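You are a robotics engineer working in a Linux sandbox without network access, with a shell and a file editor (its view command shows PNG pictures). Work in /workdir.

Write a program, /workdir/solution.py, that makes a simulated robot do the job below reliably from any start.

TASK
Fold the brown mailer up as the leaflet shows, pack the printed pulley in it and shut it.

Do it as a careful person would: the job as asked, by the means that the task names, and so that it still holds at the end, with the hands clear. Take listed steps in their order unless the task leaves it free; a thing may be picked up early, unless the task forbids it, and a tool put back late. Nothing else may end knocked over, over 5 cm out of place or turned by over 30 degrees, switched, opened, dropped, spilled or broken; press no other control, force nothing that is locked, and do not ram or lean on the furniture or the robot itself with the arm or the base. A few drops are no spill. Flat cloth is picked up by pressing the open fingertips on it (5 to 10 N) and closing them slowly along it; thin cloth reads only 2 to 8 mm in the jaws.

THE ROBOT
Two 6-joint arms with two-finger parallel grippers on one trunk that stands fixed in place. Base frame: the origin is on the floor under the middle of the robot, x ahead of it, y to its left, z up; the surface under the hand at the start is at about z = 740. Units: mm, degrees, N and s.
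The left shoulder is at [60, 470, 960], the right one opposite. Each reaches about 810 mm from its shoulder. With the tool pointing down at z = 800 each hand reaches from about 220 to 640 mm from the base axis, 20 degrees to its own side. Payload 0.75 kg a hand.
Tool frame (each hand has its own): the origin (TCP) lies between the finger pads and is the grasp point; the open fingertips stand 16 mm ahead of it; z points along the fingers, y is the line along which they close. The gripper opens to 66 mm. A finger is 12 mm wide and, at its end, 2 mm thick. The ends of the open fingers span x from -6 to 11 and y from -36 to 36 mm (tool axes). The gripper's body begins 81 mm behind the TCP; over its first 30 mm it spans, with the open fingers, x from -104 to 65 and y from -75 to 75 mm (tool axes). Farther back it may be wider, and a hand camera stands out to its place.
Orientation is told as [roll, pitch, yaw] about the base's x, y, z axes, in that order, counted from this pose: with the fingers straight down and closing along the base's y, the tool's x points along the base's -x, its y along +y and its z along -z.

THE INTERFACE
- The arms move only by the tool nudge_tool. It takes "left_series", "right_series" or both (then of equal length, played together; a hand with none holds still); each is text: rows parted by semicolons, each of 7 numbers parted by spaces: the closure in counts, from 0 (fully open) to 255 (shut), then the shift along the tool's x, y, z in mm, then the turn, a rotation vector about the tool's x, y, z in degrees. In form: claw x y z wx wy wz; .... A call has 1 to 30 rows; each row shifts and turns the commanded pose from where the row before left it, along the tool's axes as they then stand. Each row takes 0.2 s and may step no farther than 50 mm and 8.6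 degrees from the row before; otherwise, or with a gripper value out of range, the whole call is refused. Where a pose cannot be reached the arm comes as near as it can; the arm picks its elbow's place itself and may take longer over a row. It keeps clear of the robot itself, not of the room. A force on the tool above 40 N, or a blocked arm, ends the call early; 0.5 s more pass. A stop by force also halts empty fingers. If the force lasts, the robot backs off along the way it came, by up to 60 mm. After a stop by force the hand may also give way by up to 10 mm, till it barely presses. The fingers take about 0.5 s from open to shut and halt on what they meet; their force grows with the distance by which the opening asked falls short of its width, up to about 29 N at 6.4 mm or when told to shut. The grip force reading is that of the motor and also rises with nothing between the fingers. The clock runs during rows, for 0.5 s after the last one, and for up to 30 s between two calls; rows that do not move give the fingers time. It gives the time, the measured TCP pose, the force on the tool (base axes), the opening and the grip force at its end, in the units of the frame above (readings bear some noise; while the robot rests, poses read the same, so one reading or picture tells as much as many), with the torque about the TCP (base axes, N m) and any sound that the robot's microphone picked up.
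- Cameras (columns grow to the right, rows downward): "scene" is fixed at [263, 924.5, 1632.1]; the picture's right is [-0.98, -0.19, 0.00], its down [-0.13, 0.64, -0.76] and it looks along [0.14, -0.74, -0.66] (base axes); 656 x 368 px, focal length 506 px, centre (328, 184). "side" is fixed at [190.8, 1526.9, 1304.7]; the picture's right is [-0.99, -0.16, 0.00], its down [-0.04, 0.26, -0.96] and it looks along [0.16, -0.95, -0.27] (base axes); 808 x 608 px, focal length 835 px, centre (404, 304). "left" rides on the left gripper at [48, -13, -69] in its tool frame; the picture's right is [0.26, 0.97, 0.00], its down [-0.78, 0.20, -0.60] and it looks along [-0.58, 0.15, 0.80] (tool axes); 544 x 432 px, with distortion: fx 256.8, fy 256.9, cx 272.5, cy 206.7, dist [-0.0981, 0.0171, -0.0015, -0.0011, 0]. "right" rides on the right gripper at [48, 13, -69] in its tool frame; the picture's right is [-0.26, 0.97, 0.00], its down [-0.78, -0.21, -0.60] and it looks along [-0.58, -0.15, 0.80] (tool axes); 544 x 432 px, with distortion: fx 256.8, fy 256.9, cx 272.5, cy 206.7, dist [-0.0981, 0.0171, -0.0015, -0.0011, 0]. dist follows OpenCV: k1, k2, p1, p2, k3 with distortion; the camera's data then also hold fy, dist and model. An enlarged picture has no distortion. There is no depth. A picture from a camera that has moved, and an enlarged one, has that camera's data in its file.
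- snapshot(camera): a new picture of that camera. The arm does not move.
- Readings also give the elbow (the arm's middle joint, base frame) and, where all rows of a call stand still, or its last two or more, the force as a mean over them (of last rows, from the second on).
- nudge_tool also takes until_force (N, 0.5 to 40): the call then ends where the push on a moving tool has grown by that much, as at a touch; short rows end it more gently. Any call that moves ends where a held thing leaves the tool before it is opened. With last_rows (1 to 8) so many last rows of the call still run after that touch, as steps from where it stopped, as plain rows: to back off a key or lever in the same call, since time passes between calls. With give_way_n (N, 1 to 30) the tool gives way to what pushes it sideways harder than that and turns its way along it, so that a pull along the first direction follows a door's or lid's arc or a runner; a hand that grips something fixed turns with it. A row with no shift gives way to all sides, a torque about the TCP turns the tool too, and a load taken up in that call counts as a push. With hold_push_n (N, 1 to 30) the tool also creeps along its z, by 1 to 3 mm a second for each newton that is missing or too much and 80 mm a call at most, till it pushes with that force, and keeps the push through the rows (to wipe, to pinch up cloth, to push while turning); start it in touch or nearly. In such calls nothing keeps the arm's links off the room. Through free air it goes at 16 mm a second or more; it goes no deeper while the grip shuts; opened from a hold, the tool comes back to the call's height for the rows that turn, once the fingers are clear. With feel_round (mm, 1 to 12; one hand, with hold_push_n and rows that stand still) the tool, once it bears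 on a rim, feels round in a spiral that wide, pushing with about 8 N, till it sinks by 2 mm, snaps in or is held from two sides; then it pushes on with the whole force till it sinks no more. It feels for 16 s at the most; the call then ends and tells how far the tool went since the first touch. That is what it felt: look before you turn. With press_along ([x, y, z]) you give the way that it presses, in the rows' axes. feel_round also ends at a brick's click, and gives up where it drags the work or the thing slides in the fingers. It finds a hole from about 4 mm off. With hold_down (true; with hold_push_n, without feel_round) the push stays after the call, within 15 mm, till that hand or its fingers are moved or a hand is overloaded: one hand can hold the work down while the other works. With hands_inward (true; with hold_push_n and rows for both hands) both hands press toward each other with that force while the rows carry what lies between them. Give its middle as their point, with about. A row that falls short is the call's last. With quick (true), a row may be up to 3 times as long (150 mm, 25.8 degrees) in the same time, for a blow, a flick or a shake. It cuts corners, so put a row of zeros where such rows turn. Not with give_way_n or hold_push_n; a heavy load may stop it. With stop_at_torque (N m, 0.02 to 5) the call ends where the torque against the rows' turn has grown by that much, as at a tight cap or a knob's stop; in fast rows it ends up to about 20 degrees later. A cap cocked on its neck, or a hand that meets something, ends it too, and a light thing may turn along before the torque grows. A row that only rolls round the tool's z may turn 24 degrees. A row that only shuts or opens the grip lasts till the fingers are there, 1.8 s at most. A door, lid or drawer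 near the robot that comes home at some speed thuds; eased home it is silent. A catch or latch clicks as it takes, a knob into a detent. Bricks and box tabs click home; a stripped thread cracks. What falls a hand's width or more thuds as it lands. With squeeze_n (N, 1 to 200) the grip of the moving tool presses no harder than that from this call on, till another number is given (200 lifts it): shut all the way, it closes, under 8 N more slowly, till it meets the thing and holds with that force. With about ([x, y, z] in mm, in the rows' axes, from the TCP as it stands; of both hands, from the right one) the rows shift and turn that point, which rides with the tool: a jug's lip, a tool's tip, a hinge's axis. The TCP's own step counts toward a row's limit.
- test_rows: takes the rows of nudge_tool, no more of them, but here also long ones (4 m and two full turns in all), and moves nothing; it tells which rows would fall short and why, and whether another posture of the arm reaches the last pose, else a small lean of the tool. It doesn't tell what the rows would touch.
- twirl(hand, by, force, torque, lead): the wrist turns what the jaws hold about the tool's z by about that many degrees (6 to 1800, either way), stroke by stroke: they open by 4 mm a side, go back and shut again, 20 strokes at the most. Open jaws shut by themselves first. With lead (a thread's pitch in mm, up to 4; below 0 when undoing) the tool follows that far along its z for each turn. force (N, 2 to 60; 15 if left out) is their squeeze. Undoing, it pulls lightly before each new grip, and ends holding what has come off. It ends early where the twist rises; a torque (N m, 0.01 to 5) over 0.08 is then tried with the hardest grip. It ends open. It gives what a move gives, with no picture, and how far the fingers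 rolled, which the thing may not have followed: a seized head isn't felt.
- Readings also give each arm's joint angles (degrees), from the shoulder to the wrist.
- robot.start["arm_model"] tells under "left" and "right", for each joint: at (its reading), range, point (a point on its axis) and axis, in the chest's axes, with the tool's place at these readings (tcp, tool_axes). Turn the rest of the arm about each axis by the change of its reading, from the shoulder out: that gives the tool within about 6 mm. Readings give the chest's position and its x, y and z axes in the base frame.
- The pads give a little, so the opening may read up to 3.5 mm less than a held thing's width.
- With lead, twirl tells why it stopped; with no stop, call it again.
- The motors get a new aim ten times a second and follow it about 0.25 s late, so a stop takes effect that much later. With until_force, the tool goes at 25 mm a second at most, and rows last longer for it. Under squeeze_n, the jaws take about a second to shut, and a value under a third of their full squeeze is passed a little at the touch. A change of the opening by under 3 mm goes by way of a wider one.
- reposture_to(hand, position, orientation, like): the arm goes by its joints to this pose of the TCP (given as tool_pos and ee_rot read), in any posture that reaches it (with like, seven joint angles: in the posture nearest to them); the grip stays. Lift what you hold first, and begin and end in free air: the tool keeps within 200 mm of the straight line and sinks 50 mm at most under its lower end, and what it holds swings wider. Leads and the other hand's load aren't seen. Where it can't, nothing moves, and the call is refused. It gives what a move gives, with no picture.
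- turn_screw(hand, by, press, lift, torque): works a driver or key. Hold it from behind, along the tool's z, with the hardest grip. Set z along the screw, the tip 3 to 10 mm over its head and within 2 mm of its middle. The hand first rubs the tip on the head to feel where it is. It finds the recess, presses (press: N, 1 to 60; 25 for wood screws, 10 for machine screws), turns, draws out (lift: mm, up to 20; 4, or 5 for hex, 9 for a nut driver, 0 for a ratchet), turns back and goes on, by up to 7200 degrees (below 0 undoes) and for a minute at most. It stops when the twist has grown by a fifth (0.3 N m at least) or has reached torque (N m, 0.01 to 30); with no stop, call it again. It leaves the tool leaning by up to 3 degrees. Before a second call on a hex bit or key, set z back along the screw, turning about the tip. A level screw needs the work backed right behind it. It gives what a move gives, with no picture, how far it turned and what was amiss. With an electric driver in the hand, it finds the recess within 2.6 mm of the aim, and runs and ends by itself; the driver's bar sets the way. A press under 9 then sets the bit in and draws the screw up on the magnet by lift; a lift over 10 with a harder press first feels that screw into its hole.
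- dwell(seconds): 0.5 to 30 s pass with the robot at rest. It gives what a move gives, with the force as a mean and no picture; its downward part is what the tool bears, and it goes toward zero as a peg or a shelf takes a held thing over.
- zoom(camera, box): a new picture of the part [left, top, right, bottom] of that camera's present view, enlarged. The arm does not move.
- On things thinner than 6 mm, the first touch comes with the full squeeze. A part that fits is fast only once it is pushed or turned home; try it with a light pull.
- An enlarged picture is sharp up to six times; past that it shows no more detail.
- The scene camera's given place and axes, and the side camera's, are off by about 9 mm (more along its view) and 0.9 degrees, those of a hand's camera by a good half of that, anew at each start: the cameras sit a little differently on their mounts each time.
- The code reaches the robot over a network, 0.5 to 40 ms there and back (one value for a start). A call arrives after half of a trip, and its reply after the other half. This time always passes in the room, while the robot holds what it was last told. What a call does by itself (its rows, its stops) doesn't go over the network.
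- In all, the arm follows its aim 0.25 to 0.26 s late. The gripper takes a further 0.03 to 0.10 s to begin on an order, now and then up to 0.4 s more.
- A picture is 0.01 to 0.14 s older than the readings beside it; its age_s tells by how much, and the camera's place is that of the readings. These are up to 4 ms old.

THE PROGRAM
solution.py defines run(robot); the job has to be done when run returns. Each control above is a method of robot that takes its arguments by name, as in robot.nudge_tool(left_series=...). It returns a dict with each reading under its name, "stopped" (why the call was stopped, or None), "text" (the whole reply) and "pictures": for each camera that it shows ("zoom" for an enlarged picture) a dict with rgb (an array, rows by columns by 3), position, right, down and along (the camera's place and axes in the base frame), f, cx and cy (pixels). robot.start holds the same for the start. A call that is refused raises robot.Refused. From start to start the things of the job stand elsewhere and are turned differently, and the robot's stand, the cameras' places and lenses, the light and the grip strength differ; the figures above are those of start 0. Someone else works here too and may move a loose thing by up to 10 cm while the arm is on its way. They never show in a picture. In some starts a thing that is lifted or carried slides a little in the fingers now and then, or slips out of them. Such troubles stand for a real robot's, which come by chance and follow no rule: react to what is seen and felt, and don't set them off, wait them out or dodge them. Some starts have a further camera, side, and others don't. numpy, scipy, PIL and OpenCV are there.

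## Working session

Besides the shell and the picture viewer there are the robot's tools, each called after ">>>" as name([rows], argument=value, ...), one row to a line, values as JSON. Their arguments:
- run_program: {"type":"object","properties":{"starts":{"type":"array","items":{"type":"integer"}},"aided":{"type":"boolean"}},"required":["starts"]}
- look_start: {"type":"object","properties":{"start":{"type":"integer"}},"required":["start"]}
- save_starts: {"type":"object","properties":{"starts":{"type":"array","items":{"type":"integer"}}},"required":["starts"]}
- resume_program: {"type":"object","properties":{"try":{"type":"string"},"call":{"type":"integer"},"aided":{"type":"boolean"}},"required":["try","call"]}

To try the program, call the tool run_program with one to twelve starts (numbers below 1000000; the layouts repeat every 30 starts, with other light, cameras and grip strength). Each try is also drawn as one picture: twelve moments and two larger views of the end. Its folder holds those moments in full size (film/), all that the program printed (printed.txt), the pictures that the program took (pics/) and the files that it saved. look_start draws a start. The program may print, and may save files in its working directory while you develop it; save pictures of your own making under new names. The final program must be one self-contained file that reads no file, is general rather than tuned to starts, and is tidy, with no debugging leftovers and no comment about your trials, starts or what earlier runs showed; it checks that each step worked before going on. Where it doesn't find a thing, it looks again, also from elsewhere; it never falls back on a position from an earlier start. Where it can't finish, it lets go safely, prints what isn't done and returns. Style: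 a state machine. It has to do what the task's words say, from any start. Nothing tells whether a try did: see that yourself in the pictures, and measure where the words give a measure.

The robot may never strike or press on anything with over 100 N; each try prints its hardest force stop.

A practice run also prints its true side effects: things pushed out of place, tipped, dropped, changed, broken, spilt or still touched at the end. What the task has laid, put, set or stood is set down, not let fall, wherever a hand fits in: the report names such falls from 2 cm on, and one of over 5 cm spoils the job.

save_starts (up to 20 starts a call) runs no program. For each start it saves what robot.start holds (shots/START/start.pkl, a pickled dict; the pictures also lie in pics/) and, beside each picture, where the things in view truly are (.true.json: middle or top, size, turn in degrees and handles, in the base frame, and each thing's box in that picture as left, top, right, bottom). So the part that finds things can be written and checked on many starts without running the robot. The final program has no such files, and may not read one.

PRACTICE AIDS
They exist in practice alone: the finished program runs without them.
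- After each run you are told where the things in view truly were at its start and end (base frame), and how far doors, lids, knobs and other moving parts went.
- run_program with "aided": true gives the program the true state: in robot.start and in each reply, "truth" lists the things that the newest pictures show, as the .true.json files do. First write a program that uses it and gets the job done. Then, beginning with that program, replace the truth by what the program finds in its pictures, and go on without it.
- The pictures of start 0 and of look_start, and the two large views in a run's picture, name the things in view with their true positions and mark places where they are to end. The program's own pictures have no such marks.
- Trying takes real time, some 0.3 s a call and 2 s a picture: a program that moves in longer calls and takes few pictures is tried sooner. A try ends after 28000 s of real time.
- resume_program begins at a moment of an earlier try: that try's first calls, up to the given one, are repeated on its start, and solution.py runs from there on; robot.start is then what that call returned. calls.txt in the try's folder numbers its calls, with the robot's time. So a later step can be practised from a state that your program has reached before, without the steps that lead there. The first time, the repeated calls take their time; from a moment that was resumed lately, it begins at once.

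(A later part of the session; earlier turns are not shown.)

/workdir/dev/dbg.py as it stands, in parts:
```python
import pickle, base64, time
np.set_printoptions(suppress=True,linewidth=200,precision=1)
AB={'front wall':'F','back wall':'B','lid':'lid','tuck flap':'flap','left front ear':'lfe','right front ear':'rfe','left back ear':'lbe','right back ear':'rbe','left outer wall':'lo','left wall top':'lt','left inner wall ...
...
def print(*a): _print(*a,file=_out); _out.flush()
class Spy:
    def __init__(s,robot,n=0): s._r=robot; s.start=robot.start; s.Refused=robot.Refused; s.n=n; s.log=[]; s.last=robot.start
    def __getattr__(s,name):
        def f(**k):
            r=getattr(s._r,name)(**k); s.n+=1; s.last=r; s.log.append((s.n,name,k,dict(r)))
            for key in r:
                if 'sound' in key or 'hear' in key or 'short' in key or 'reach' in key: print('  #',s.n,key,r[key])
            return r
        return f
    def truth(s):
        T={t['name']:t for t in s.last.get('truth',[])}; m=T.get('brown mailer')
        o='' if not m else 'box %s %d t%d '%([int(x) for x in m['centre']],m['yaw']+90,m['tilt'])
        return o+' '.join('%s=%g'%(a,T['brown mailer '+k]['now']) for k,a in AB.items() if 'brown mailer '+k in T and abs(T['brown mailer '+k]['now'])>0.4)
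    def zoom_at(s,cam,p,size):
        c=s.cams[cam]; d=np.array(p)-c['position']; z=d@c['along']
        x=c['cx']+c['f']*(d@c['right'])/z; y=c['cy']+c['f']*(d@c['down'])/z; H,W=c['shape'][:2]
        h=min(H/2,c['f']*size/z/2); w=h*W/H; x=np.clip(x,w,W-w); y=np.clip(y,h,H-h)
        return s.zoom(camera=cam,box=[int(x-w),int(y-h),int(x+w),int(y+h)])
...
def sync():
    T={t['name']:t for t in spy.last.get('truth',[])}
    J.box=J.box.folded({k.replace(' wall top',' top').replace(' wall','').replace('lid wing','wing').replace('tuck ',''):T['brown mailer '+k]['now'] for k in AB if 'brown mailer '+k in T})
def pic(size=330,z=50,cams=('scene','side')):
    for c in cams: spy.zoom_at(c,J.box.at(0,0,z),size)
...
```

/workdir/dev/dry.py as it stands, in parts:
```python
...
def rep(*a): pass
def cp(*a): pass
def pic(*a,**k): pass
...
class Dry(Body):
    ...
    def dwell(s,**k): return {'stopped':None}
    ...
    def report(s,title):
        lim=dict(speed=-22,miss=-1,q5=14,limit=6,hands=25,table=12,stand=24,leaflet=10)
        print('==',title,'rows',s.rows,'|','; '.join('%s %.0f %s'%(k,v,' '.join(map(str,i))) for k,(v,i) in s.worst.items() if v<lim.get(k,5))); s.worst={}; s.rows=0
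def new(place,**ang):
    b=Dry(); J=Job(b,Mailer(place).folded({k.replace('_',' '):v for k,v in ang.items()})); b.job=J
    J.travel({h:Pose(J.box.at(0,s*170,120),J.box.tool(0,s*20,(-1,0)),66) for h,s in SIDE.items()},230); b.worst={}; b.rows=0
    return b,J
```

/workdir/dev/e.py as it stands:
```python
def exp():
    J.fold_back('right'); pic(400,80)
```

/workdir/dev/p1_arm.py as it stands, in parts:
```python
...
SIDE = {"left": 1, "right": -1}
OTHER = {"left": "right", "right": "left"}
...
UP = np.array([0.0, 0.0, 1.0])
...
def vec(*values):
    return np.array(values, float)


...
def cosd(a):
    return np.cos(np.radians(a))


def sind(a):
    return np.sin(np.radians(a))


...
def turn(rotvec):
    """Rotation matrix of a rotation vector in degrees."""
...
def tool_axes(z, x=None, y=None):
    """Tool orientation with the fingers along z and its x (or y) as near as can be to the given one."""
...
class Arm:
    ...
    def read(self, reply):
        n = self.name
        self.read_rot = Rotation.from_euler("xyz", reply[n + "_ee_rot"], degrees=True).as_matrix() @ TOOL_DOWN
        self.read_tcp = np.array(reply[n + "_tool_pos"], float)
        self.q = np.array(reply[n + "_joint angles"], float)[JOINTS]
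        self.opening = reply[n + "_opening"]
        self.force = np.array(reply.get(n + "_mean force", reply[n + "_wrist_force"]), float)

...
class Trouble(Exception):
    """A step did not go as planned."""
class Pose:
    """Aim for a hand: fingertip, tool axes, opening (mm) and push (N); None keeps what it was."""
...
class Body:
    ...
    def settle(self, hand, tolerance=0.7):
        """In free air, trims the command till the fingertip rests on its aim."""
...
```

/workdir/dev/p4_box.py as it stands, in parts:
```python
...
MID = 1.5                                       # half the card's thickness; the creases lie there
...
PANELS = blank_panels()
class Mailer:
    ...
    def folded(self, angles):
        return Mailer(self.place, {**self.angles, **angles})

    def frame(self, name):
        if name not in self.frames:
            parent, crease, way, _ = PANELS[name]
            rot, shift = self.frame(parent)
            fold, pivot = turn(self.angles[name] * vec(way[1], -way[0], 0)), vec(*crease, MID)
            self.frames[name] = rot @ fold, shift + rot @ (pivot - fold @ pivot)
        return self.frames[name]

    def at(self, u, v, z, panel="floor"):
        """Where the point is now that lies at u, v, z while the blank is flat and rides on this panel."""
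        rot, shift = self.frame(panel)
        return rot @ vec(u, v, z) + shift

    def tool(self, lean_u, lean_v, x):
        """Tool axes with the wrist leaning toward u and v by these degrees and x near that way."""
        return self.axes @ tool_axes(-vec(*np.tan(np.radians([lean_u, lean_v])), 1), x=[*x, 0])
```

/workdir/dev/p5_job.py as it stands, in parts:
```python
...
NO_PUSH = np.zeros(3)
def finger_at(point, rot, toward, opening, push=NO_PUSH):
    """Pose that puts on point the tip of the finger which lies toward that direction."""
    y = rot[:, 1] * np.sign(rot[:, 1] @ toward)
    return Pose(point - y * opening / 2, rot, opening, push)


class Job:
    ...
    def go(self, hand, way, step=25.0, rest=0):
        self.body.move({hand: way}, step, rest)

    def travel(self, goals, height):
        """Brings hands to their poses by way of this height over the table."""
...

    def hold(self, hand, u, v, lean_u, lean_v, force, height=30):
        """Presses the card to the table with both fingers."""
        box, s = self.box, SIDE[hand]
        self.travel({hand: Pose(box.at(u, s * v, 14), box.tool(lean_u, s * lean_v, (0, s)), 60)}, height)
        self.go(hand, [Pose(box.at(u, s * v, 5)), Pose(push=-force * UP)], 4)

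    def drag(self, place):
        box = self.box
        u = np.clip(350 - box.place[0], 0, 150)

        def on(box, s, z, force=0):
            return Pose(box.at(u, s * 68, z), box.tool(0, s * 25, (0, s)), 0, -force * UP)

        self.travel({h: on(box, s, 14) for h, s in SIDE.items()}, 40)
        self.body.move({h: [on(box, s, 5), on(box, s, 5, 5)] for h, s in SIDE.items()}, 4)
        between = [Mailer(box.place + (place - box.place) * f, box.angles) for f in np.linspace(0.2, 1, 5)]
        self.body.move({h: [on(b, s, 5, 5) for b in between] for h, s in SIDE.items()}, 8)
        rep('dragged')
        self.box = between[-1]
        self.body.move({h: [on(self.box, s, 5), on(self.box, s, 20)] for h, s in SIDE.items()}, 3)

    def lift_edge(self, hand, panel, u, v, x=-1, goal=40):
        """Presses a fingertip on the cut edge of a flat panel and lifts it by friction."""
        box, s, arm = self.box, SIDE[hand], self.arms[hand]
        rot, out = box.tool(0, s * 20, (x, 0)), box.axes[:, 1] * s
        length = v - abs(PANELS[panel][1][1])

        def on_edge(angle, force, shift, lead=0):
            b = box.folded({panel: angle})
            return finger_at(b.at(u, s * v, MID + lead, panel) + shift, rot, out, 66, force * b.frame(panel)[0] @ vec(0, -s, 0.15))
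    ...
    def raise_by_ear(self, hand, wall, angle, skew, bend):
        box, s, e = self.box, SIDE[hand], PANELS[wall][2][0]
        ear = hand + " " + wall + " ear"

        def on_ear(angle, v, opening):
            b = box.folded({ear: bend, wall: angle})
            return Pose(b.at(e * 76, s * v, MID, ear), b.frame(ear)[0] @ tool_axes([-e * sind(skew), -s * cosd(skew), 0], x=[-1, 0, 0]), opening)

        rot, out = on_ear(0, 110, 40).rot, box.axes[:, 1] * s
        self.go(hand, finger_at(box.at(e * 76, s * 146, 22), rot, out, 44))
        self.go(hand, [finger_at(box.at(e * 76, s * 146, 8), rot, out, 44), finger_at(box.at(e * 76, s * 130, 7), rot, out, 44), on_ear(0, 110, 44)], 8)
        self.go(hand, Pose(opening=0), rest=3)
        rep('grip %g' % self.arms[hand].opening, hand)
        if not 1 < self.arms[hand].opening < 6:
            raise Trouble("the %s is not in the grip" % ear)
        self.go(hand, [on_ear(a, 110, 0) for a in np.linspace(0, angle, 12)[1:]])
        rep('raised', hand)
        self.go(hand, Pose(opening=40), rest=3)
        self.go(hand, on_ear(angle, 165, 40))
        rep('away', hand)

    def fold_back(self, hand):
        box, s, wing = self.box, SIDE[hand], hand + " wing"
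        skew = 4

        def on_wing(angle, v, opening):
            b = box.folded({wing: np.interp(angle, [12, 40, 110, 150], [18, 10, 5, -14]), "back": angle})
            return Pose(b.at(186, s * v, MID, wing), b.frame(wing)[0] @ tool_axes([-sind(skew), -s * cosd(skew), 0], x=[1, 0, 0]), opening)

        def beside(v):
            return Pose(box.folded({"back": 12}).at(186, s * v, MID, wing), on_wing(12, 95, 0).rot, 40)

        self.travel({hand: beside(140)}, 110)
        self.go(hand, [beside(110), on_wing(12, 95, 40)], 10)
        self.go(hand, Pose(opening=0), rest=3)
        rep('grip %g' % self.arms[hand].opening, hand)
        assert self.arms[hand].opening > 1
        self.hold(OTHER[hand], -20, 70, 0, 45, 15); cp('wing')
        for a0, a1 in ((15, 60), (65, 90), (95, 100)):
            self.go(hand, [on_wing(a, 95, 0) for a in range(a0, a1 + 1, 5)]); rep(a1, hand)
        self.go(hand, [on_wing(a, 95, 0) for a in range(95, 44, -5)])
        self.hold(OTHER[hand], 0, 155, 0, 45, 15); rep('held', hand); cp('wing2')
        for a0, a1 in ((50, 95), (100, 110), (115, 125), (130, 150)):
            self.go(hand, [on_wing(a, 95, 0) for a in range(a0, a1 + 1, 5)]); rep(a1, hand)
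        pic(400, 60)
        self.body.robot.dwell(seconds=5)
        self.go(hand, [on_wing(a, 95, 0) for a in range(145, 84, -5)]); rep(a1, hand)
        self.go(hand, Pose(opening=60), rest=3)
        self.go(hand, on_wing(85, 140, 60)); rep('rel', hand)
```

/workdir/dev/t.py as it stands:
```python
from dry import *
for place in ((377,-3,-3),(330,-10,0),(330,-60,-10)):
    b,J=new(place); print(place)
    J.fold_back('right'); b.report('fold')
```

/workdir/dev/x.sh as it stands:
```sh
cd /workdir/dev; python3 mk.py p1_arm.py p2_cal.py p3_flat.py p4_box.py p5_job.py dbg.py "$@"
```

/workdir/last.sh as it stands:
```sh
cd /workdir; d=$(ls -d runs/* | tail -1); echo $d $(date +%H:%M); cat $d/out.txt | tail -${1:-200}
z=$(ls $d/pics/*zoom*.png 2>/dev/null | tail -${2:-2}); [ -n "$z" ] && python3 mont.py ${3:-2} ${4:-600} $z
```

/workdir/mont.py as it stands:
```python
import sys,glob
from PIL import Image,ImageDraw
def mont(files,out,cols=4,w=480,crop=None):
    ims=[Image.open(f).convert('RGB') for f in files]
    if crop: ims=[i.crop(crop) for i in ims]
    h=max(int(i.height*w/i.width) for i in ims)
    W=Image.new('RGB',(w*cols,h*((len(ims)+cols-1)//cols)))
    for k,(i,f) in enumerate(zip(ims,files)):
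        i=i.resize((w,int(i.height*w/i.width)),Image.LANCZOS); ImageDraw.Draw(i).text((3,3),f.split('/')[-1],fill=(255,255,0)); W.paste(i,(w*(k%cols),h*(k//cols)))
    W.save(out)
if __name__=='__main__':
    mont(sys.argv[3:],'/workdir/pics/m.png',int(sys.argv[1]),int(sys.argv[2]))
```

>>> resume_program(try="021_start1", call=51, aided=true)

```text
start 1: the program ran to its end; ended at 76 s after 4 calls; force stops 1, the hardest at 40 N; side effects: po box is still touched; picture: runs/024_start1/film.png
truly, at the start (base frame, mm): brown mailer middle [393.0, 18.0, 741.0], turned -96.0 degrees; printed pulley middle [562.0, 301.0, 756.0], turned 72.0 degrees; brown mailer inside top [397.0, 17.0, 743.0], turned -96.0 degrees; brown mailer right front ear middle [304.0, -83.0, 741.0], turned to -0.0 degrees (shut 90.0, open 0.0); brown mailer right outer wall middle [382.0, -97.0, 741.0], turned to -0.0 degrees (shut 90.0, open 0.0); brown mailer right wall top middle [379.0, -127.0, 741.0], turned to 0.0 degrees (shut 90.0, open 0.0); brown mailer right inner wall middle [376.0, -156.0, 741.0], turned to 0.0 degrees (shut 90.0, open 0.0); brown mailer front wall middle [313.0, 25.0, 741.0], turned to 0.0 degrees (shut 90.0, open 0.0); brown mailer right back ear middle [461.0, -98.0, 741.0], turned to 0.0 degrees (shut 90.0, open 0.0); brown mailer back wall middle [473.0, 10.0, 741.0], turned to -0.0 degrees (shut 90.0, open 0.0); brown mailer left inner wall middle [410.0, 191.0, 741.0], turned to 0.0 degrees (shut 90.0, open 0.0); brown mailer left wall top middle [407.0, 162.0, 741.0], turned to 0.0 degrees (shut 90.0, open 0.0); brown mailer left front ear middle [325.0, 133.0, 741.0], turned to -0.0 degrees (shut 90.0, open 0.0); brown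 mailer left outer wall middle [404.0, 132.0, 741.0], turned to -0.0 degrees (shut 90.0, open 0.0); brown mailer right lid wing middle [543.0, -94.0, 741.0], turned to 0.0 degrees (shut 90.0, open 0.0); brown mailer lid middle [552.0, 2.0, 741.0], turned to -0.0 degrees (shut 90.0, open 0.0)
truly, at the end (base frame, mm): brown mailer middle [375.0, -3.0, 741.0], turned -93.0 degrees; printed pulley middle [562.0, 301.0, 756.0], turned 72.0 degrees; brown mailer inside top [379.0, -4.0, 743.0], turned -93.0 degrees; brown mailer right lid wing middle [528.0, -107.0, 765.0], turned to 0.0 degrees (shut 90.0, open 0.0); brown mailer back wall middle [455.0, -7.0, 747.0], turned to 12.9 degrees (shut 90.0, open 0.0); brown mailer front wall middle [295.0, 0.0, 742.0], turned to 0.1 degrees (shut 90.0, open 0.0); brown mailer left outer wall middle [380.0, 111.0, 742.0], turned to 0.2 degrees (shut 90.0, open 0.0); brown mailer left back ear middle [459.0, 101.0, 747.0], turned to 0.0 degrees (shut 90.0, open 0.0); brown mailer right back ear middle [446.0, -113.0, 758.0], turned to 27.8 degrees (shut 90.0, open 0.0); brown mailer left wall top middle [382.0, 141.0, 742.0], turned to -0.0 degrees (shut 90.0, open 0.0); brown mailer left front ear middle [301.0, 109.0, 742.0], turned to 0.0 degrees (shut 90.0, open 0.0); brown mailer right outer wall middle [370.0, -118.0, 742.0], turned to 0.0 degrees (shut 90.0, open 0.0); brown mailer lid middle [532.0, -11.0, 765.0], turned to -0.4 degrees (shut 90.0, open 0.0); brown mailer right front ear middle [291.0, -108.0, 742.0], turned to 0.0 degrees (shut 90.0, open 0.0); brown mailer left inner wall middle [383.0, 171.0, 742.0], turned to -0.0 degrees (shut 90.0, open 0.0); brown mailer right wall top middle [368.0, -148.0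, 742.0], turned to -0.0 degrees (shut 90.0, open 0.0)
truly, parts that move: brown mailer right front ear turns from 90 (shut) to 0 (open) degrees: -0 at the start, -0 to -0 on the way, 0 at the end; brown mailer right outer wall turns from 90 (shut) to 0 (open) degrees: -0 at the start, -0 to -0 on the way, 0 at the end; brown mailer right wall top turns from 90 (shut) to 0 (open) degrees: 0 at the start, 0 to 0 on the way, -0 at the end; brown mailer right inner wall turns from 90 (shut) to 0 (open) degrees: 0 at the start, 0 to 0 on the way, -0 at the end; brown mailer front wall turns from 90 (shut) to 0 (open) degrees: 0 at the start, 0 to 0.2 on the way, 0.1 at the end; brown mailer right back ear turns from 90 (shut) to 0 (open) degrees: 0 at the start, 0 to 55 on the way, 27.8 at the end; brown mailer back wall turns from 90 (shut) to 0 (open) degrees: -0 at the start, -0 to 41.6 on the way, 12.9 at the end; brown mailer left inner wall turns from 90 (shut) to 0 (open) degrees: 0 at the start, 0 to 0 on the way, -0 at the end
```

```bash
sh /workdir/last.sh 60 4 2 500
```

```text
runs/024_start1 16:09
Traceback (most recent call last):
  File "solution.py", line 700, in run
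    try: exp()
         ~~~^^
  File "solution.py", line 715, in exp
    J.fold_back('right'); pic(400,80)
    ~~~~~~~~~~~^^^^^^^^^
  File "solution.py", line 630, in fold_back
    self.travel({hand: beside(140)}, 110)
    ~~~~~~~~~~~^^^^^^^^^^^^^^^^^^^^^^^^^^
  File "solution.py", line 543, in travel
    self.body.move(ways, 30)
    ~~~~~~~~~~~~~~^^^^^^^^^^
  File "solution.py", line 273, in move
    raise Trouble(stop)
<run_path>.Trouble: stopped in row 5 (right hand): the force on the tool passed its limit at 40 N (the readings are from after the stop); the commanded pose is now the measured one

clock: 76.4
left_tool_pos: [389.8, 14.5, 760.0]
left_ee_rot: [-3.5, -39.3, -86.3]
left_wrist_force: [-0.7, 2.0, 3.4]
left_torque: [0.04, -0.06, 0.01]
left_opening: 59.9
left_finger_force: 0.2
left_joint angles: [44.6, 45.8, 0.0, 89.2, 62.5, 31.6, -94.3]
left_elbow: [243.0, 289.8, 1127.1]
right_tool_
fail #53 L [12.5 10.3  5.3] lag [0. 0. 0.] R [ 185.  -140.9   44.9] lag [0. 0. 0.] box [375, -3, 741] -3 t0 B=12.9 rbe=27.8
CHECKPOINT end 55
```

```bash
cd /workdir/dev && python3 - <<'E'
s=open('p5_job.py').read()
i=s.index('        def beside(v)'); j=s.index("        self.go(hand, Pose(opening=0), rest=3)",i)
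s=s[:i]+'''        def under(angle, v, below):
            b = box.folded({"back": angle})
            return finger_at(b.at(186, s * v, -below, wing), on_wing(angle, v, 0).rot, -UP, 40)

        self.travel({hand: under(12, 140, 18)}, 110)
        self.go(hand, [under(12, 103, 18), under(20, 100, 12), under(30, 97, 6), under(40, 95, 4)], 10)
        rep('under', hand)
        self.go(hand, [finger_at(under(40, 95, 1).tip + 20 * under(40, 95, 1).rot[:, 1] * np.sign(-under(40, 95, 1).rot[2, 1]), under(40, 95, 1).rot, -UP, o) for o in (30, 20, 10, 4)])
'''+s[j:]
s=s.replace("[18, 10, 5, -14]","[32, 8, 5, -14]").replace("((15, 60), (65, 90), (95, 100))","((45, 60), (65, 90), (95, 100))")
s=s.replace("        self.hold(OTHER[hand], -20, 70, 0, 45, 15); cp('wing')\n","        cp('wing')\n").replace("        self.travel({hand: under(12","        self.hold(OTHER[hand], -20, 70, 0, 45, 15)\n        self.travel({hand: under(12")
open('p5_job.py','w').write(s)
E
python3 t.py; sh x.sh e.py ../runs/021_start1/cp_backup.pkl
```

```text
(377, -3, -3)
== fold rows 153 | table 10 r rail fold_back:118
(330, -10, 0)
== fold rows 154 | table 10 r rail fold_back:118
(330, -60, -10)
== fold rows 152 | table 10 r rail fold_back:118; stand 10 r cam fold_back:130
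resume at call 51
```

>>> resume_program(try="021_start1", call=51, aided=true)

```text
start 1: the program ran to its end; ended at 115 s after 25 calls; force stops 0; side effects: po box left inner is still touched; picture: runs/025_start1/film.png
truly, at the start (base frame, mm): brown mailer middle [393.0, 18.0, 741.0], turned -96.0 degrees; printed pulley middle [562.0, 301.0, 756.0], turned 72.0 degrees; brown mailer inside top [397.0, 17.0, 743.0], turned -96.0 degrees; brown mailer right front ear middle [304.0, -83.0, 741.0], turned to -0.0 degrees (shut 90.0, open 0.0); brown mailer right outer wall middle [382.0, -97.0, 741.0], turned to -0.0 degrees (shut 90.0, open 0.0); brown mailer right wall top middle [379.0, -127.0, 741.0], turned to 0.0 degrees (shut 90.0, open 0.0); brown mailer right inner wall middle [376.0, -156.0, 741.0], turned to 0.0 degrees (shut 90.0, open 0.0); brown mailer front wall middle [313.0, 25.0, 741.0], turned to 0.0 degrees (shut 90.0, open 0.0); brown mailer right back ear middle [461.0, -98.0, 741.0], turned to 0.0 degrees (shut 90.0, open 0.0); brown mailer back wall middle [473.0, 10.0, 741.0], turned to -0.0 degrees (shut 90.0, open 0.0); brown mailer left inner wall middle [410.0, 191.0, 741.0], turned to 0.0 degrees (shut 90.0, open 0.0); brown mailer left wall top middle [407.0, 162.0, 741.0], turned to 0.0 degrees (shut 90.0, open 0.0); brown mailer left front ear middle [325.0, 133.0, 741.0], turned to -0.0 degrees (shut 90.0, open 0.0); brown mailer left outer wall middle [404.0, 132.0, 741.0], turned to -0.0 degrees (shut 90.0, open 0.0); brown mailer right lid wing middle [543.0, -94.0, 741.0], turned to 0.0 degrees (shut 90.0, open 0.0); brown mailer lid middle [552.0, 2.0, 741.0], turned to -0.0 degrees (shut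 90.0, open 0.0)
truly, at the end (base frame, mm): brown mailer middle [376.0, -4.0, 742.0], turned -94.0 degrees; printed pulley middle [562.0, 301.0, 756.0], turned 72.0 degrees; brown mailer inside top [380.0, -4.0, 743.0], turned -94.0 degrees; brown mailer left inner wall middle [387.0, 170.0, 741.0], turned to 1.1 degrees (shut 90.0, open 0.0); brown mailer left wall top middle [385.0, 141.0, 741.0], turned to -1.0 degrees (shut 90.0, open 0.0); brown mailer left outer wall middle [383.0, 111.0, 742.0], turned to 0.0 degrees (shut 90.0, open 0.0); brown mailer right lid wing middle [439.0, -104.0, 847.0], turned to 0.5 degrees (shut 90.0, open 0.0); brown mailer left back ear middle [442.0, 101.0, 766.0], turned to -1.1 degrees (shut 90.0, open 0.0); brown mailer left front ear middle [304.0, 110.0, 742.0], turned to 1.4 degrees (shut 90.0, open 0.0); brown mailer right back ear middle [425.0, -115.0, 767.0], turned to 6.6 degrees (shut 90.0, open 0.0); brown mailer left lid wing middle [452.0, 88.0, 847.0], turned to 0.0 degrees (shut 90.0, open 0.0); brown mailer right inner wall middle [365.0, -177.0, 743.0], turned to 1.3 degrees (shut 90.0, open 0.0); brown mailer right wall top middle [367.0, -148.0, 742.0], turned to 1.2 degrees (shut 90.0, open 0.0); brown mailer right outer wall middle [368.0, -118.0, 742.0], turned to -0.2 degrees (shut 90.0, open 0.0); brown mailer lid middle [446.0, -8.0, 846.0], turned to 5.7 degrees (shut 90.0, open 0.0); brown mailer tuck flap middle [453.0, -8.0, 921.0], turned to -0.0 degrees (shut 90.0, open 0.0)
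truly, parts that move: brown mailer right front ear turns from 90 (shut) to 0 (open) degrees: -0 at the start, -0 to -0 on the way, 0 at the end; brown mailer right outer wall turns from 90 (shut) to 0 (open) degrees: -0 at the start, -9.9 to -0 on the way, -0.2 at the end; brown mailer right wall top turns from 90 (shut) to 0 (open) degrees: 0 at the start, 0 to 6.6 on the way, 1.2 at the end; brown mailer right inner wall turns from 90 (shut) to 0 (open) degrees: 0 at the start, 0 to 1.6 on the way, 1.3 at the end; brown mailer front wall turns from 90 (shut) to 0 (open) degrees: 0 at the start, 0 to 0.4 on the way, 0.4 at the end; brown mailer right back ear turns from 90 (shut) to 0 (open) degrees: 0 at the start, -4.1 to 27.8 on the way, 6.6 at the end; brown mailer back wall turns from 90 (shut) to 0 (open) degrees: -0 at the start, -0 to 92.4 on the way, 78.4 at the end; brown mailer left inner wall turns from 90 (shut) to 0 (open) degrees: 0 at the start, 0 to 1.5 on the way, 1.1 at the end
```

```bash
sh /workdir/last.sh 60 4 2 500
```

```text
runs/025_start1 16:11
under #56 R [146.5 -96.3  94.7] lag [-0.6  4.1  2.5] box [376, -4, 742] -2 t0 B=33.7 lid=5.5 rbe=27.8 rw=6.8
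grip 2.2 #58 R [156.3 -97.8  84.3] lag [-0.8  3.1  1.5] box [376, -4, 742] -2 t0 B=35.3 lid=5.7 lfe=0.5 rbe=27.8 lo=0.6 rw=8.3
CHECKPOINT wing 58
60 #59 R [ 121.7 -100.5  112.1] lag [-3.5  5.7  4.7] box [375, -5, 742] -3 t0 B=53.4 lid=6.8 lfe=0.5 rbe=27.8 lo=0.6 rw=7.9
90 #60 R [  58.1 -101.3  131.3] lag [-5.8  6.4  2. ] box [375, -5, 742] -3 t1 B=82.9 lid=7 lfe=0.7 rbe=27.8 lo=0.9 rw=6.9
100 #61 R [  36.1 -100.7  130.2] lag [-6.4  5.8  0.8] box [375, -5, 743] -4 t1 B=92.4 lid=7.4 lfe=0.8 rbe=27.8 lo=1 rw=6.9
held #64 R [148.4 -97.5  96. ] lag [-2.7  2.7  0.4] box [378, -3, 742] -3 t1 B=45.2 lfe=0.9 rbe=27.8 lt=-0.5 li=0.8 rw=7.4
CHECKPOINT wing2 64
95 #65 R [ 44.6 -98.7 131.8] lag [-3.6  3.8  0.8] box [377, -3, 744] -3 t1 lid=3.7 lfe=0.9 rbe=27.8 li=1.5 rw=6.7
110 #66 R [ 13.9 -99.3 125.5] lag [-6.2  4.4 -0.7] box [376, -3, 744] -3 t1 lid=7.8 lfe=0.9 rbe=27.7 li=1.4 ro=-4.9 rt=2.4 ri=1.6 rw=6.9
125 #67 R [-11.9 -97.8 116.5] lag [-8.9  2.8 -6.6] box [376, -3, 746] -3 t2 lid=16.9 lfe=0.9 rbe=27.8 lt=0.6 li=1.4 ro=-9.9 rt=6.6 ri=1.6 rw=2.8
150 #68 R [ -48.7 -100.5   76.7] lag [-9.1  6.  -5.6] box [376, -4, 742] -4 t1 lid=18.7 lfe=1.4 lbe=-1.4 rbe=3.4 lo=0.6 lt=-0.8 li=0.9 ro=-2.7 rt=2 ri=1.4 rw=-8.8
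150 #72 R [ 67.9 -99.5 131.4] lag [-4.   4.6  1.6] box [376, -4, 743] -4 t1 lid=5.7 lfe=1.4 lbe=-1.1 rbe=6.6 lo=0.9 lt=-0.9 li=1.1 ro=-1.2 rt=1.4 ri=1.4 rw=6.2
rel #74 R [  59.  -141.3  131.5] lag [0.  1.6 1.9] box [376, -4, 742] -4 t0 lid=5.7 lfe=1.4 lbe=-1.1 rbe=6.6 lt=-1 li=1.1 rt=1.2 ri=1.3 rw=0.5
CHECKPOINT end 76
```

View /workdir/pics/m.png

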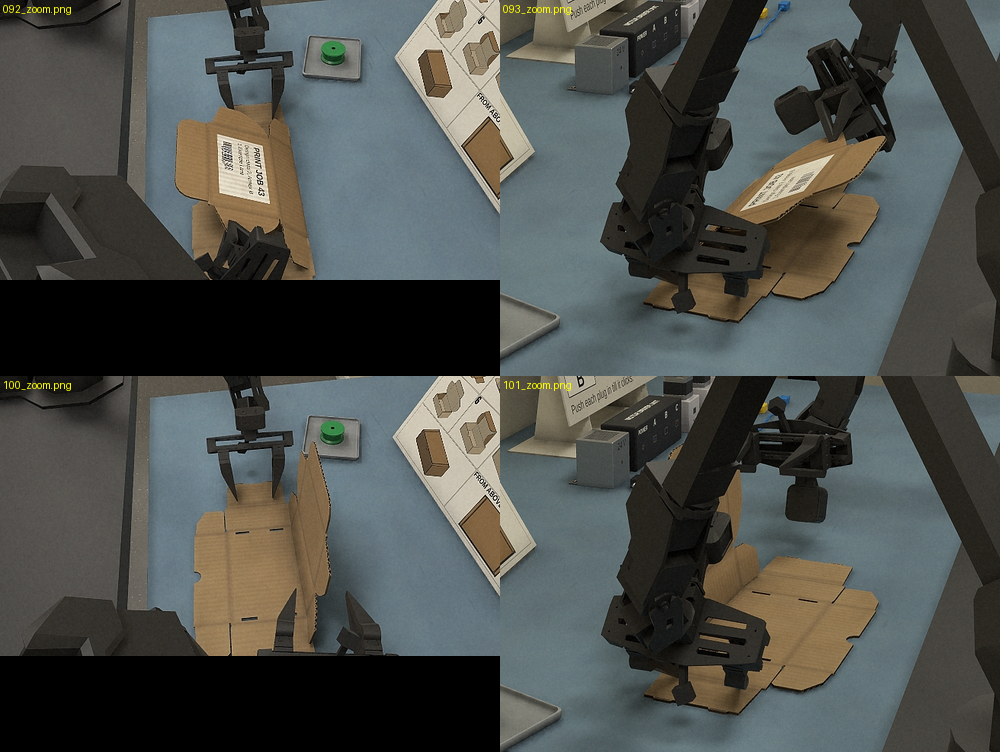

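```bash
cd /workdir/dev && python3 - <<'E'
s=open('p5_job.py').read()
i=s.index('    def hold'); j=s.index('    def drag')
s=s[:i]+'''    def follow(self, hand, poses, limit=10):
        """Goes from pose to pose against the card, making up for how far the soft arm gives."""
        arm = self.arms[hand]
        for pose in poses:
            felt = arm.felt
            pose.push = felt * min(1, limit / (np.linalg.norm(felt) + 1e-9))
            self.go(hand, pose, 8)
            rep('f%s' % (self.box.axes.T @ arm.felt), hand)

    def hold(self, hand, u, v, lean_u, lean_v, opening, force=15, height=30):
        """Presses the card to the table."""
        box, s = self.box, SIDE[hand]
        self.travel({hand: Pose(box.at(u, s * v, 16), box.tool(lean_u, s * lean_v, (0, s)), opening)}, height)
        self.go(hand, [Pose(box.at(u, s * v, 5)), Pose(push=-force * UP)], 4)

'''+s[j:]
i=s.index('    def lift_edge')
s=s[:i]+'''    def lift_edge(self, hand, panel, u, v, goal, height=30):
        """Presses a fingertip on the cut edge of a flat panel and lifts it by friction."""
        box, s, arm = self.box, SIDE[hand], self.arms[hand]
        rot, out = box.tool(0, s * 20, (-1, 0)), box.axes[:, 1] * s
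        length = v - abs(PANELS[panel][1][1])

        def on_edge(angle, force, shift, lead=0):
            b = box.folded({panel: angle})
            return finger_at(b.at(u, s * v, MID + lead, panel) + shift, rot, out, 66, force * b.frame(panel)[0] @ vec(0, -s, 0.15))

        for attempt in range(3):
            self.travel({hand: on_edge(0, 0, 12 * out + 10 * UP)}, height)
            self.go(hand, on_edge(0, 0, 10 * out + 3.5 * UP), 4)
            self.body.settle(hand)
            self.go(hand, [on_edge(0, 0, d * out + 0.4 * UP) for d in (6, -2)], 2)
            self.go(hand, [on_edge(0, 4, -out), on_edge(0, 8, -out)])
            shift = arm.pose[0] - on_edge(0, 0, 0).tip
            rep('edge %s' % (box.axes.T @ shift), hand)
            angle, foot = 0, arm.pose[0][2]
            for _ in range(14):
                lag = box.folded({panel: angle}).frame(panel)[0].T @ (arm.aim[0] - arm.pose[0])
                if angle > goal or np.linalg.norm(lag[:2]) > 10:
                    break
                self.go(hand, on_edge(angle + 6, 8, shift, np.clip(lag[2], 0, 12)), 2)
                angle = np.degrees(np.arcsin(np.clip((arm.pose[0][2] - foot) / length, 0, 1)))
            rep('%.0f' % angle, hand)
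            self.go(hand, [Pose(push=NO_PUSH), on_edge(angle, 0, 14 * out + 8 * UP)], 8)
            rep('released', hand)
            if angle > goal - 5:
                return
        raise Trouble("the %s did not come up" % panel)

    def grip(self, hand, what):
        self.go(hand, Pose(opening=0), rest=3)
        rep('grip %g' % self.arms[hand].opening, hand)
        if not 1 < self.arms[hand].opening < 6:
            raise Trouble("the %s is not in the grip" % what)

    def raise_by_ear(self, hand, wall, angle, skew, bend):
        box, s, e = self.box, SIDE[hand], PANELS[wall][2][0]
        ear = hand + " " + wall + " ear"

        def on_ear(angle, v, opening):
            b = box.folded({ear: bend, wall: angle})
            return Pose(b.at(e * 76, s * v, MID, ear), b.frame(ear)[0] @ tool_axes([-e * sind(skew), -s * cosd(skew), 0], x=[-1, 0, 0]), opening)

        self.hold(OTHER[hand], e * 30, 10, 0, 40, 0, height=75)
        self.lift_edge(hand, ear, e * 76, 136, 40, 75)
        rot, out = on_ear(0, 110, 40).rot, box.axes[:, 1] * s
        self.go(hand, finger_at(box.at(e * 76, s * 146, 22), rot, out, 44))
        self.go(hand, [finger_at(box.at(e * 76, s * 146, 8), rot, out, 44), finger_at(box.at(e * 76, s * 130, 7), rot, out, 44), on_ear(0, 110, 44)], 8)
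        self.grip(hand, ear)
        self.go(hand, [on_ear(a, 110, 0) for a in np.linspace(0, angle, 12)[1:]])
        rep('raised', hand)
        self.go(hand, [on_ear(a, 110, 0) for a in np.linspace(angle, 18, 6)[1:]])
        self.go(hand, Pose(opening=40), rest=3)
        flat, rot = box.folded({wall: 16}), box.tool(0, s * 25, (-1, 0))
        self.go(hand, [on_ear(18, 155, 40), Pose(flat.at(e * 72, s * 115, 60, ear), rot, 0)], rest=2)
        self.go(hand, [Pose(flat.at(e * 72, s * 122, z, ear)) for z in (25, 12, 0, 0, 12, 50)], 12)
        rep('flat', hand)

    def fold_front(self, hand):
        box, s = self.box, SIDE[hand]
        self.raise_by_ear(hand, "front", 50, 8, 55); cp('frontup')
        self.hold(OTHER[hand], 28, 10, 0, 45, 0)

        def behind(angle, gap=0):
            b, steep = box.folded({"front": angle}), box.folded({"front": max(angle, 85)})
            overlap = np.interp(angle, [20, 60], [11, 15])
            point = b.at(-107, s * 45, -1, "front") + steep.frame("front")[0] @ vec(overlap, 0, -gap)
            return finger_at(point, box.tool(-3, s * 10, (0, -s)), -box.axes[:, 0], np.interp(angle, [60, 120], [66, 36]))

        self.travel({hand: behind(20, 7)}, 60)
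        self.follow(hand, [behind(a) for a in (20, 35, 50, 65, 80, 100, 120, 135, 150, 158, 158)])
        self.body.robot.dwell(seconds=3)
        self.go(hand, [behind(a) for a in (140, 120, 100, 80)] + [Pose(behind(80).tip + 35 * UP)], 12)
        self.box = box.folded({"front": 85}); rep('front')

    def fold_back(self, hand):
        box, s, wing = self.box, SIDE[hand], hand + " wing"
        self.raise_by_ear(hand, "back", 50, 27, 55); cp('backup')

        def on_wing(angle, v=95, opening=0):
            b = box.folded({wing: np.interp(angle, [12, 40, 105, 146], [32, 8, 5, -14]), "back": angle, "lid": np.interp(angle, [12, 35], [0, 6])})
            return Pose(b.at(186, s * v, MID, wing), b.frame(wing)[0] @ tool_axes([-sind(4), -s * cosd(4), 0], x=[1, 0, 0]), opening)

        def under(angle, v, below, opening=40):
            b = box.folded({"back": angle, "lid": np.interp(angle, [12, 35], [0, 6])})
            return finger_at(b.at(186, s * v, -below, wing), on_wing(angle).rot, -UP, opening)

        self.hold(OTHER[hand], -15, 70, 0, 45, 0)
        self.travel({hand: under(12, 140, 18)}, 110)
        self.go(hand, [under(12, 103, 18), under(20, 100, 12), under(30, 97, 6), under(38, 95, 2)]
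                + [under(38, 95, -2, opening) for opening in (30, 20, 10, 4)], 10)
        self.grip(hand, wing)
        self.go(hand, [on_wing(a) for a in range(40, 96, 5)]); rep(95, hand)
        self.go(hand, [on_wing(a) for a in range(90, 44, -5)])
        self.hold(OTHER[hand], 0, 155, 0, 45, 60); rep('held', hand); cp('wing2')
        self.go(hand, [on_wing(a) for a in np.linspace(50, 146, 20)]); rep(146, hand)
        self.body.robot.dwell(seconds=8)
        self.go(hand, [on_wing(a) for a in range(140, 79, -5)])
        self.go(hand, Pose(opening=60), rest=3)
        self.go(hand, on_wing(80, 150, 60))
        self.box = box.folded({"back": 82}); rep('back')

    def fold_ear(self, hand, wall):
        box, s, e = self.box, SIDE[hand], PANELS[wall][2][0]
        ear = hand + " " + wall + " ear"

        def behind(angle, gap=6):
            lean = np.interp(angle, [0, 40, 100], [50, 45, 10]) if e > 0 else 10
            lean_u = np.interp(angle, [30, 100], [0, -22]) if e > 0 else np.interp(angle, [0, 60], [0, -8])
            return Pose(box.folded({ear: angle}).at(e * 74, s * 124, -gap, ear), box.tool(lean_u, s * lean, (1, 0)), 0)

        self.travel({hand: Pose(box.at(e * 72, s * 150, 22), behind(0).rot, 0)}, 70)
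        self.go(hand, behind(0, 16))
        self.follow(hand, [behind(a) for a in (15, 40, 65, 90, 110, 130, 145, 145)], 5)
        self.body.robot.dwell(seconds=3)
        self.go(hand, [Pose(push=NO_PUSH)] + [behind(a, 10) for a in (125, 100, 75, 50)])
        self.box = box.folded({ear: 80}); rep(ear)

    def fold_side(self, hand):
        box, s = self.box, SIDE[hand]
        outer, top, inner = (hand + " " + n for n in ("outer", "top", "inner"))
        out = box.axes[:, 1] * s
        self.lift_edge(hand, outer, 0, 200, 45, 70); cp(hand + 'lifted')

        def pushing(rise, roll, lean, lean_u, opening, r=35, gap=2):
            b = box.folded({outer: rise, top: min(roll, 90), inner: max(roll - 90, 0)})
            return finger_at(b.at(0, s * (148 + r), -gap, inner), box.tool(lean_u, s * lean, (1, 0)), -out, opening)

        self.travel({hand: Pose(box.at(0, s * 215, 12), pushing(20, 0, 50, 0, 0).rot, 0)}, 90)
        self.go(hand, Pose(box.at(0, s * 186, 12)), 10)
        self.follow(hand, [pushing(*p) for p in (
            (30, 0, 55, 0, 0, 35, 6), (50, 0, 60, 0, 0), (70, 0, 60, 0, 0), (88, 0, 60, 0, 20), (90, 25, 60, 0, 50), (90, 50, 52, 0, 58),
            (90, 70, 38, -5, 56), (90, 90, 26, -10, 50), (90, 110, 18, -12, 44), (90, 135, 10, -12, 35), (90, 155, 5, -12, 25), (90, 170, 2, -12, 16))], 8)
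        self.go(hand, Pose(box.at(0, s * 85, 18), box.tool(-12, 0, (1, 0)), 0, NO_PUSH), rest=4)
        rep('pinched %g' % self.arms[hand].opening, hand)
        self.go(hand, Pose(opening=30), rest=3)
        self.go(hand, Pose(box.at(-10, s * 85, 80)))
        self.box = box.folded({outer: 90, top: 90, inner: 90}); rep('side')
'''
open('p5_job.py','w').write(s)
s=open('dbg.py').read()
s=s.replace("""        return o+' '.join(""","""        A=angles_of(T)
        return o+' '.join('%s=%.0f'%(AB[k],a) for k,a in A.items() if abs(a-SHOWN.get(k,0))>1.5 and not SHOWN.update({k:a}))
        return o+' '.join(""")
s=s.replace("class Spy:","""SHOWN={}
def angles_of(T):
    A={k:T['brown mailer '+k]['now'] for k in AB if 'brown mailer '+k in T}; m=T.get('brown mailer')
    for wall,e in (('front',-1),('back',1)):
        for sd in ('left','right'):
            t=T.get('brown mailer %s %s ear'%(sd,wall))
            if t and m and wall+' wall' not in A:
                d=turn([0,0,-m['yaw']-90])@np.array(t['axis'])*e*SIDE[sd]; A[wall+' wall']=np.degrees(np.arctan2(d[2],e*d[0]))
    return A
class Spy:""")
s=s.replace("T['brown mailer '+k]['now'] for k in AB if 'brown mailer '+k in T})\ndef pic","a for k,a in angles_of(T).items()})\ndef pic")
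s=s.replace("o='' if not m else 'box %s %d t%d '%([int(x) for x in m['centre']],m['yaw']+90,m['tilt'])","o='' if not m else 'box %d,%d,%d t%d '%(*m['centre'][:2],m['yaw']+90,m['tilt'])\n        if o==SHOWN.get('o'): o=''\n        else: SHOWN['o']=o")
s=s.replace("np.set_printoptions(suppress=True,linewidth=200,precision=1)","np.set_printoptions(suppress=True,linewidth=200,formatter={'float_kind':lambda x:'%.0f'%x if abs(x)>3 else '%.1f'%x})")
open('dbg.py','w').write(s)
E
cat > t.py <<'E'
from dry import *
for place in ((352,-15,-8),(352,-15,0)):
    b,J=new(place); print(place)
    J.fold_front('left'); b.report('front')
    J.fold_back('right'); b.report('back')
    for h in ('right','left'):
        if h=='left': J.hold('right',0,155,0,45,60,height=80); b.report('hold')
        for w in ('back','front'):
            b.skip=(h+' '+w+' ear',); J.fold_ear(h,w); b.report(h+w)
    b.skip=()
    for h in ('left','right'):
        J.hold(OTHER[h],-22,30,-10,30,0,height=80); b.report('hold')
        J.fold_side(h); b.report('side')
E
python3 t.py
```

```text
(352, -15, -8)
== front rows 185 | speed -29 l raise_by_ear:109; hands 13 cam mount follow:36; stand 24 l rail tr@fold_front:132
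== back rows 302 | speed -33 r raise_by_ear:114; q5 6 r raise_by_ear:112; hands 3 mount mount hold:43; table 10 r rail fold_back:152; L>left front ear 2 finger tr@hold:42
== rightback rows 49 | speed -55 r fold_ear:178; miss -7 r fold_ear:178; q5 7 r follow:36; limit 0 r 6 follow:36
== rightfront rows 81 | stand 17 r mount fold_ear:178
== hold rows 28 | stand 17 r mount tr@hold:42
== leftback rows 78 | miss -5 l fold_ear:178; limit 0 l 6 follow:36
== leftfront rows 86 | 
== hold rows 23 | q5 7 r hold:43; R>front 0 finger hold:43; R>right front ear 4 finger hold:43
== side rows 173 | miss -4 l fold_side:196; limit 0 l 6 follow:36; hands 7 cam mount fold_side:199; L>front 3 finger fold_side:198; L>left front ear 0 finger follow:36; L>left back ear 0 tip follow:36; R>front 0 finger tr@lift_edge:71; R>right front ear 4 finger tr@lift_edge:71
== hold rows 55 | miss -4 l tr@hold:42; limit 0 l 6 tr@hold:42; hands 1 mount mount hold:43; L>front 0 finger hold:43; L>flap 2 mount tr@hold:42; L>left front ear 4 finger hold:43; L>left top 1 finger hold:43; L>left inner 0 finger hold:43; R>front 0 finger tr@hold:42; R>right front ear 4 finger tr@hold:42
== side rows 167 | speed -38 r follow:36; miss -6 r fold_side:198; q5 7 r tr@lift_edge:71; limit 0 r 6 follow:36; hands 1 mount mount tr@lift_edge:71; stand 16 r mount tr@fold_side:191; L>front 0 finger tr@lift_edge:71; L>left front ear 4 finger tr@lift_edge:71; L>left top 1 finger tr@lift_edge:71; L>left inner 0 finger tr@lift_edge:71; R>front 0 finger tr@lift_edge:71; R>right front ear 0 finger follow:36; R>right back ear 0 tip follow:36
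(352, -15, 0)
== front rows 184 | speed -45 l raise_by_ear:109; hands 13 cam mount follow:36; stand 15 l rail tr@fold_front:132
== back rows 302 | q5 13 r raise_by_ear:112; hands 3 mount mount hold:43; table 10 r rail fold_back:152; L>left front ear 2 finger tr@hold:42
== rightback rows 49 | speed -35 r follow:36; miss -6 r fold_ear:178; q5 12 r fold_ear:178; limit 0 r 6 follow:36
== rightfront rows 81 | 
== hold rows 27 | 
== leftback rows 78 | speed -30 l follow:36; miss -6 l fold_ear:178; q5 13 l fold_ear:178; limit 0 l 6 follow:36
== leftfront rows 81 | 
== hold rows 21 | q5 12 r hold:43; R>front 0 finger hold:43; R>right front ear 4 finger hold:43
== side rows 174 | speed -25 l follow:36; miss -5 l fold_side:196; limit 0 l 6 follow:36; hands 7 cam mount fold_side:199; L>left front ear 0 finger follow:36; L>left back ear 0 tip follow:36; R>front 0 finger tr@lift_edge:71; R>right front ear 4 finger tr@lift_edge:71
== hold rows 53 | miss -5 l tr@hold:42; q5 13 l hold:43; limit 0 l 6 tr@hold:42; hands 1 mount mount hold:43; L>front 0 finger hold:43; L>flap 2 mount tr@hold:42; L>left front ear 4 finger hold:43; L>left top 1 finger hold:43; L>left inner 0 finger hold:43; R>front 0 finger tr@hold:42; R>right front ear 4 finger tr@hold:42
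== side rows 168 | speed -25 r follow:36; miss -5 r fold_side:196; q5 12 r tr@lift_edge:71; limit 0 r 6 follow:36; hands 1 mount mount tr@lift_edge:71; L>front 0 finger tr@lift_edge:71; L>left front ear 4 finger tr@lift_edge:71; L>left top 1 finger tr@lift_edge:71; L>left inner 0 finger tr@lift_edge:71; R>front 0 finger tr@lift_edge:71; R>right front ear 0 finger follow:36; R>right back ear 0 tip follow:36
```

```bash
cd /workdir/dev && python3 - <<'E'
s=open('p5_job.py').read()
def R(a,b):
    global s
    assert a in s,a
    s=s.replace(a,b)
R('''    def hold(self, hand, u, v, lean_u, lean_v, opening, force=15, height=30):''','''    def hold(self, hand, u, v, lean, x, opening=0, height=75):''')
R("box.tool(lean_u, s * lean_v, (0, s)), opening)}, height)","box.tool(0, s * lean, (x[0], s * x[1])), opening)}, height)")
R("Pose(push=-force * UP)], 4)","Pose(push=-15 * UP)], 4)")
R("self.hold(OTHER[hand], e * 30, 10, 0, 40, 0, height=75)","self.hold(OTHER[hand], e * 30, 10, 40, (-1, 0))")
R("self.hold(OTHER[hand], 28, 10, 0, 45, 0)","self.hold(OTHER[hand], 28, 10, 42, (-1, 0), height=16)")
R("flat, rot = box.folded({wall: 16}), box.tool(0, s * 25, (-1, 0))","flat = box.folded({wall: 16})")
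R('"front", 50, 8, 55','"front", 50, 15, 55')
R('"back", 50, 27, 55','"back", 46, 27, 55')
R('''        self.hold(OTHER[hand], -15, 70, 0, 45, 0)
        self.travel({hand: under(12, 140, 18)}, 110)
''','''        self.travel({hand: under(12, 140, 18)}, 110)
        self.hold(OTHER[hand], -24, 50, 15, (1, 0))
''')
R("range(40, 96, 5)]); rep(95","range(40, 86, 5)]); rep(85"); R("range(90, 44, -5)","range(80, 39, -5)"); R("np.linspace(50, 146, 20)","np.linspace(45, 146, 20)")
R("self.hold(OTHER[hand], 0, 155, 0, 45, 60)","self.hold(OTHER[hand], 0, 155, 45, (0, 1), 60)")
i=s.index("            lean = np.interp(angle, [0, 40"); j=s.index("            return Pose(box.folded({ear")
s=s[:i]+s[j:]
R("box.tool(lean_u, s * lean, (1, 0)), 0)\n","box.tool(0, s * 54, (-1, 0)), 0)\n")
i=s.index("        def pushing"); j=s.index("        rep('pinched")
s=s[:i]+'''        def pushing(rise, roll, lean, opening, r=35, gap=2):
            b = box.folded({outer: rise, top: min(roll, 90), inner: max(roll - 90, 0)})
            rot = box.tool(np.interp(lean, [0, 25, 45], [-3, 0, 6]), s * lean, (1, 0)) @ turn([0, 0, -s * max(lean - 30, 0)])
            return finger_at(b.at(-15, s * (148 + r), -gap, inner), rot, -out, opening)

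        self.travel({hand: Pose(box.at(-15, s * 215, 12), pushing(20, 0, 45, 0).rot, 0)}, 90)
        self.go(hand, Pose(box.at(-15, s * 186, 12)), 10)
        self.follow(hand, [pushing(*p) for p in (
            (30, 0, 45, 0, 35, 6), (50, 0, 45, 0), (70, 0, 45, 0), (88, 0, 45, 20), (90, 25, 45, 40), (90, 50, 45, 54),
            (90, 70, 37, 56), (90, 90, 26, 50))], 8)
        cp(hand + 'over'); pic()
        self.travel({OTHER[hand]: Pose(box.at(-20, -s * 120, 80), self.arms[OTHER[hand]].aim[1])}, 80)
        self.follow(hand, [pushing(*p) for p in ((90, 110, 18, 44), (90, 135, 10, 35), (90, 155, 5, 25), (90, 170, 2, 16))], 8)
        self.go(hand, Pose(box.at(-15, s * 85, 18), box.tool(-3, 0, (1, 0)), 0, NO_PUSH), rest=4)
'''+s[j:]
R("box.at(-10, s * 85, 80)","box.at(-20, s * 85, 80)")
R("        self.lift_edge(hand, outer","        self.travel({hand: Pose(box.at(0, s * 190, 80), box.tool(0, s * 20, (-1, 0)), 66)}, 80)\n        self.hold(OTHER[hand], -20, 40, 0, (1, 0))\n        self.lift_edge(hand, outer")
open('p5_job.py','w').write(s)
E
cat > t.py <<'E'
from dry import *
for place in ((352,-15,-8),(352,-15,0)):
    b,J=new(place); print(place)
    J.fold_front('left'); b.report('front')
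    J.fold_back('right'); b.report('back')
    for h in ('right','left'):
        if h=='left': J.hold('right',0,155,45,(0,1),60); b.report('hold')
        for w in ('back','front'):
            b.skip=(h+' '+w+' ear',); J.fold_ear(h,w); b.report(h+w)
    for h in ('left','right'):
        b.skip=(h+' front ear',h+' back ear')
        J.fold_side(h); b.report('side')
E
python3 t.py; grep -n "" p5_job.py | sed -n '108,116p'
```

```text
(352, -15, -8)
== front rows 177 | speed -48 l raise_by_ear:109; hands 20 cam rail follow:36; stand 24 l rail tr@fold_front:132
== back rows 311 | q5 10 r raise_by_ear:112; hands 17 tip tip hold:43; table 10 r rail fold_back:152
== rightback rows 45 | R>right wing 4 rail follow:36
== rightfront rows 35 | stand 6 r cam tr@fold_ear:172
== hold rows 25 | 
== leftback rows 48 | L>left wing 4 rail follow:36
== leftfront rows 35 | 
== side rows 204 | miss -4 l fold_side:203; limit 0 l 6 follow:36; hands 8 rail rail tr@fold_side:198; L>front 0 finger fold_side:202; R>lid 2 cam tr@hold:42; R>flap 1 rail tr@hold:42; R>right wing 0 cam tr@hold:42
== side rows 251 | miss -5 r fold_side:200; limit 0 l 6 tr@hold:42; hands 11 rail rail tr@fold_side:198; stand 15 r mount tr@fold_side:192; L>flap 0 mount tr@hold:42; R>front 1 finger fold_side:202
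(352, -15, 0)
== front rows 178 | speed -73 l raise_by_ear:109; q5 8 l raise_by_ear:109; hands 20 cam rail follow:36; stand 10 l cam raise_by_ear:110
== back rows 311 | hands 17 tip tip hold:43; table 10 r rail fold_back:152
== rightback rows 45 | R>right wing 4 rail follow:36
== rightfront rows 35 | 
== hold rows 26 | 
== leftback rows 48 | L>left wing 4 rail follow:36
== leftfront rows 35 | 
== side rows 202 | miss -4 l fold_side:203; limit 0 l 6 follow:36; hands 9 rail rail tr@fold_side:198; L>front 0 finger fold_side:202; R>right wing 0 cam tr@hold:42
== side rows 250 | miss -4 l tr@hold:42; limit 0 l 6 tr@hold:42; hands 8 rail rail tr@fold_side:198; L>flap 0 mount tr@hold:42; R>front 0 finger fold_side:202
108:        rot, out = on_ear(0, 110, 40).rot, box.axes[:, 1] * s
109:        self.go(hand, finger_at(box.at(e * 76, s * 146, 22), rot, out, 44))
110:        self.go(hand, [finger_at(box.at(e * 76, s * 146, 8), rot, out, 44), finger_at(box.at(e * 76, s * 130, 7), rot, out, 44), on_ear(0, 110, 44)], 8)
111:        self.grip(hand, ear)
112:        self.go(hand, [on_ear(a, 110, 0) for a in np.linspace(0, angle, 12)[1:]])
113:        rep('raised', hand)
114:        self.go(hand, [on_ear(a, 110, 0) for a in np.linspace(angle, 18, 6)[1:]])
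115:        self.go(hand, Pose(opening=40), rest=3)
116:        flat = box.folded({wall: 16})
```

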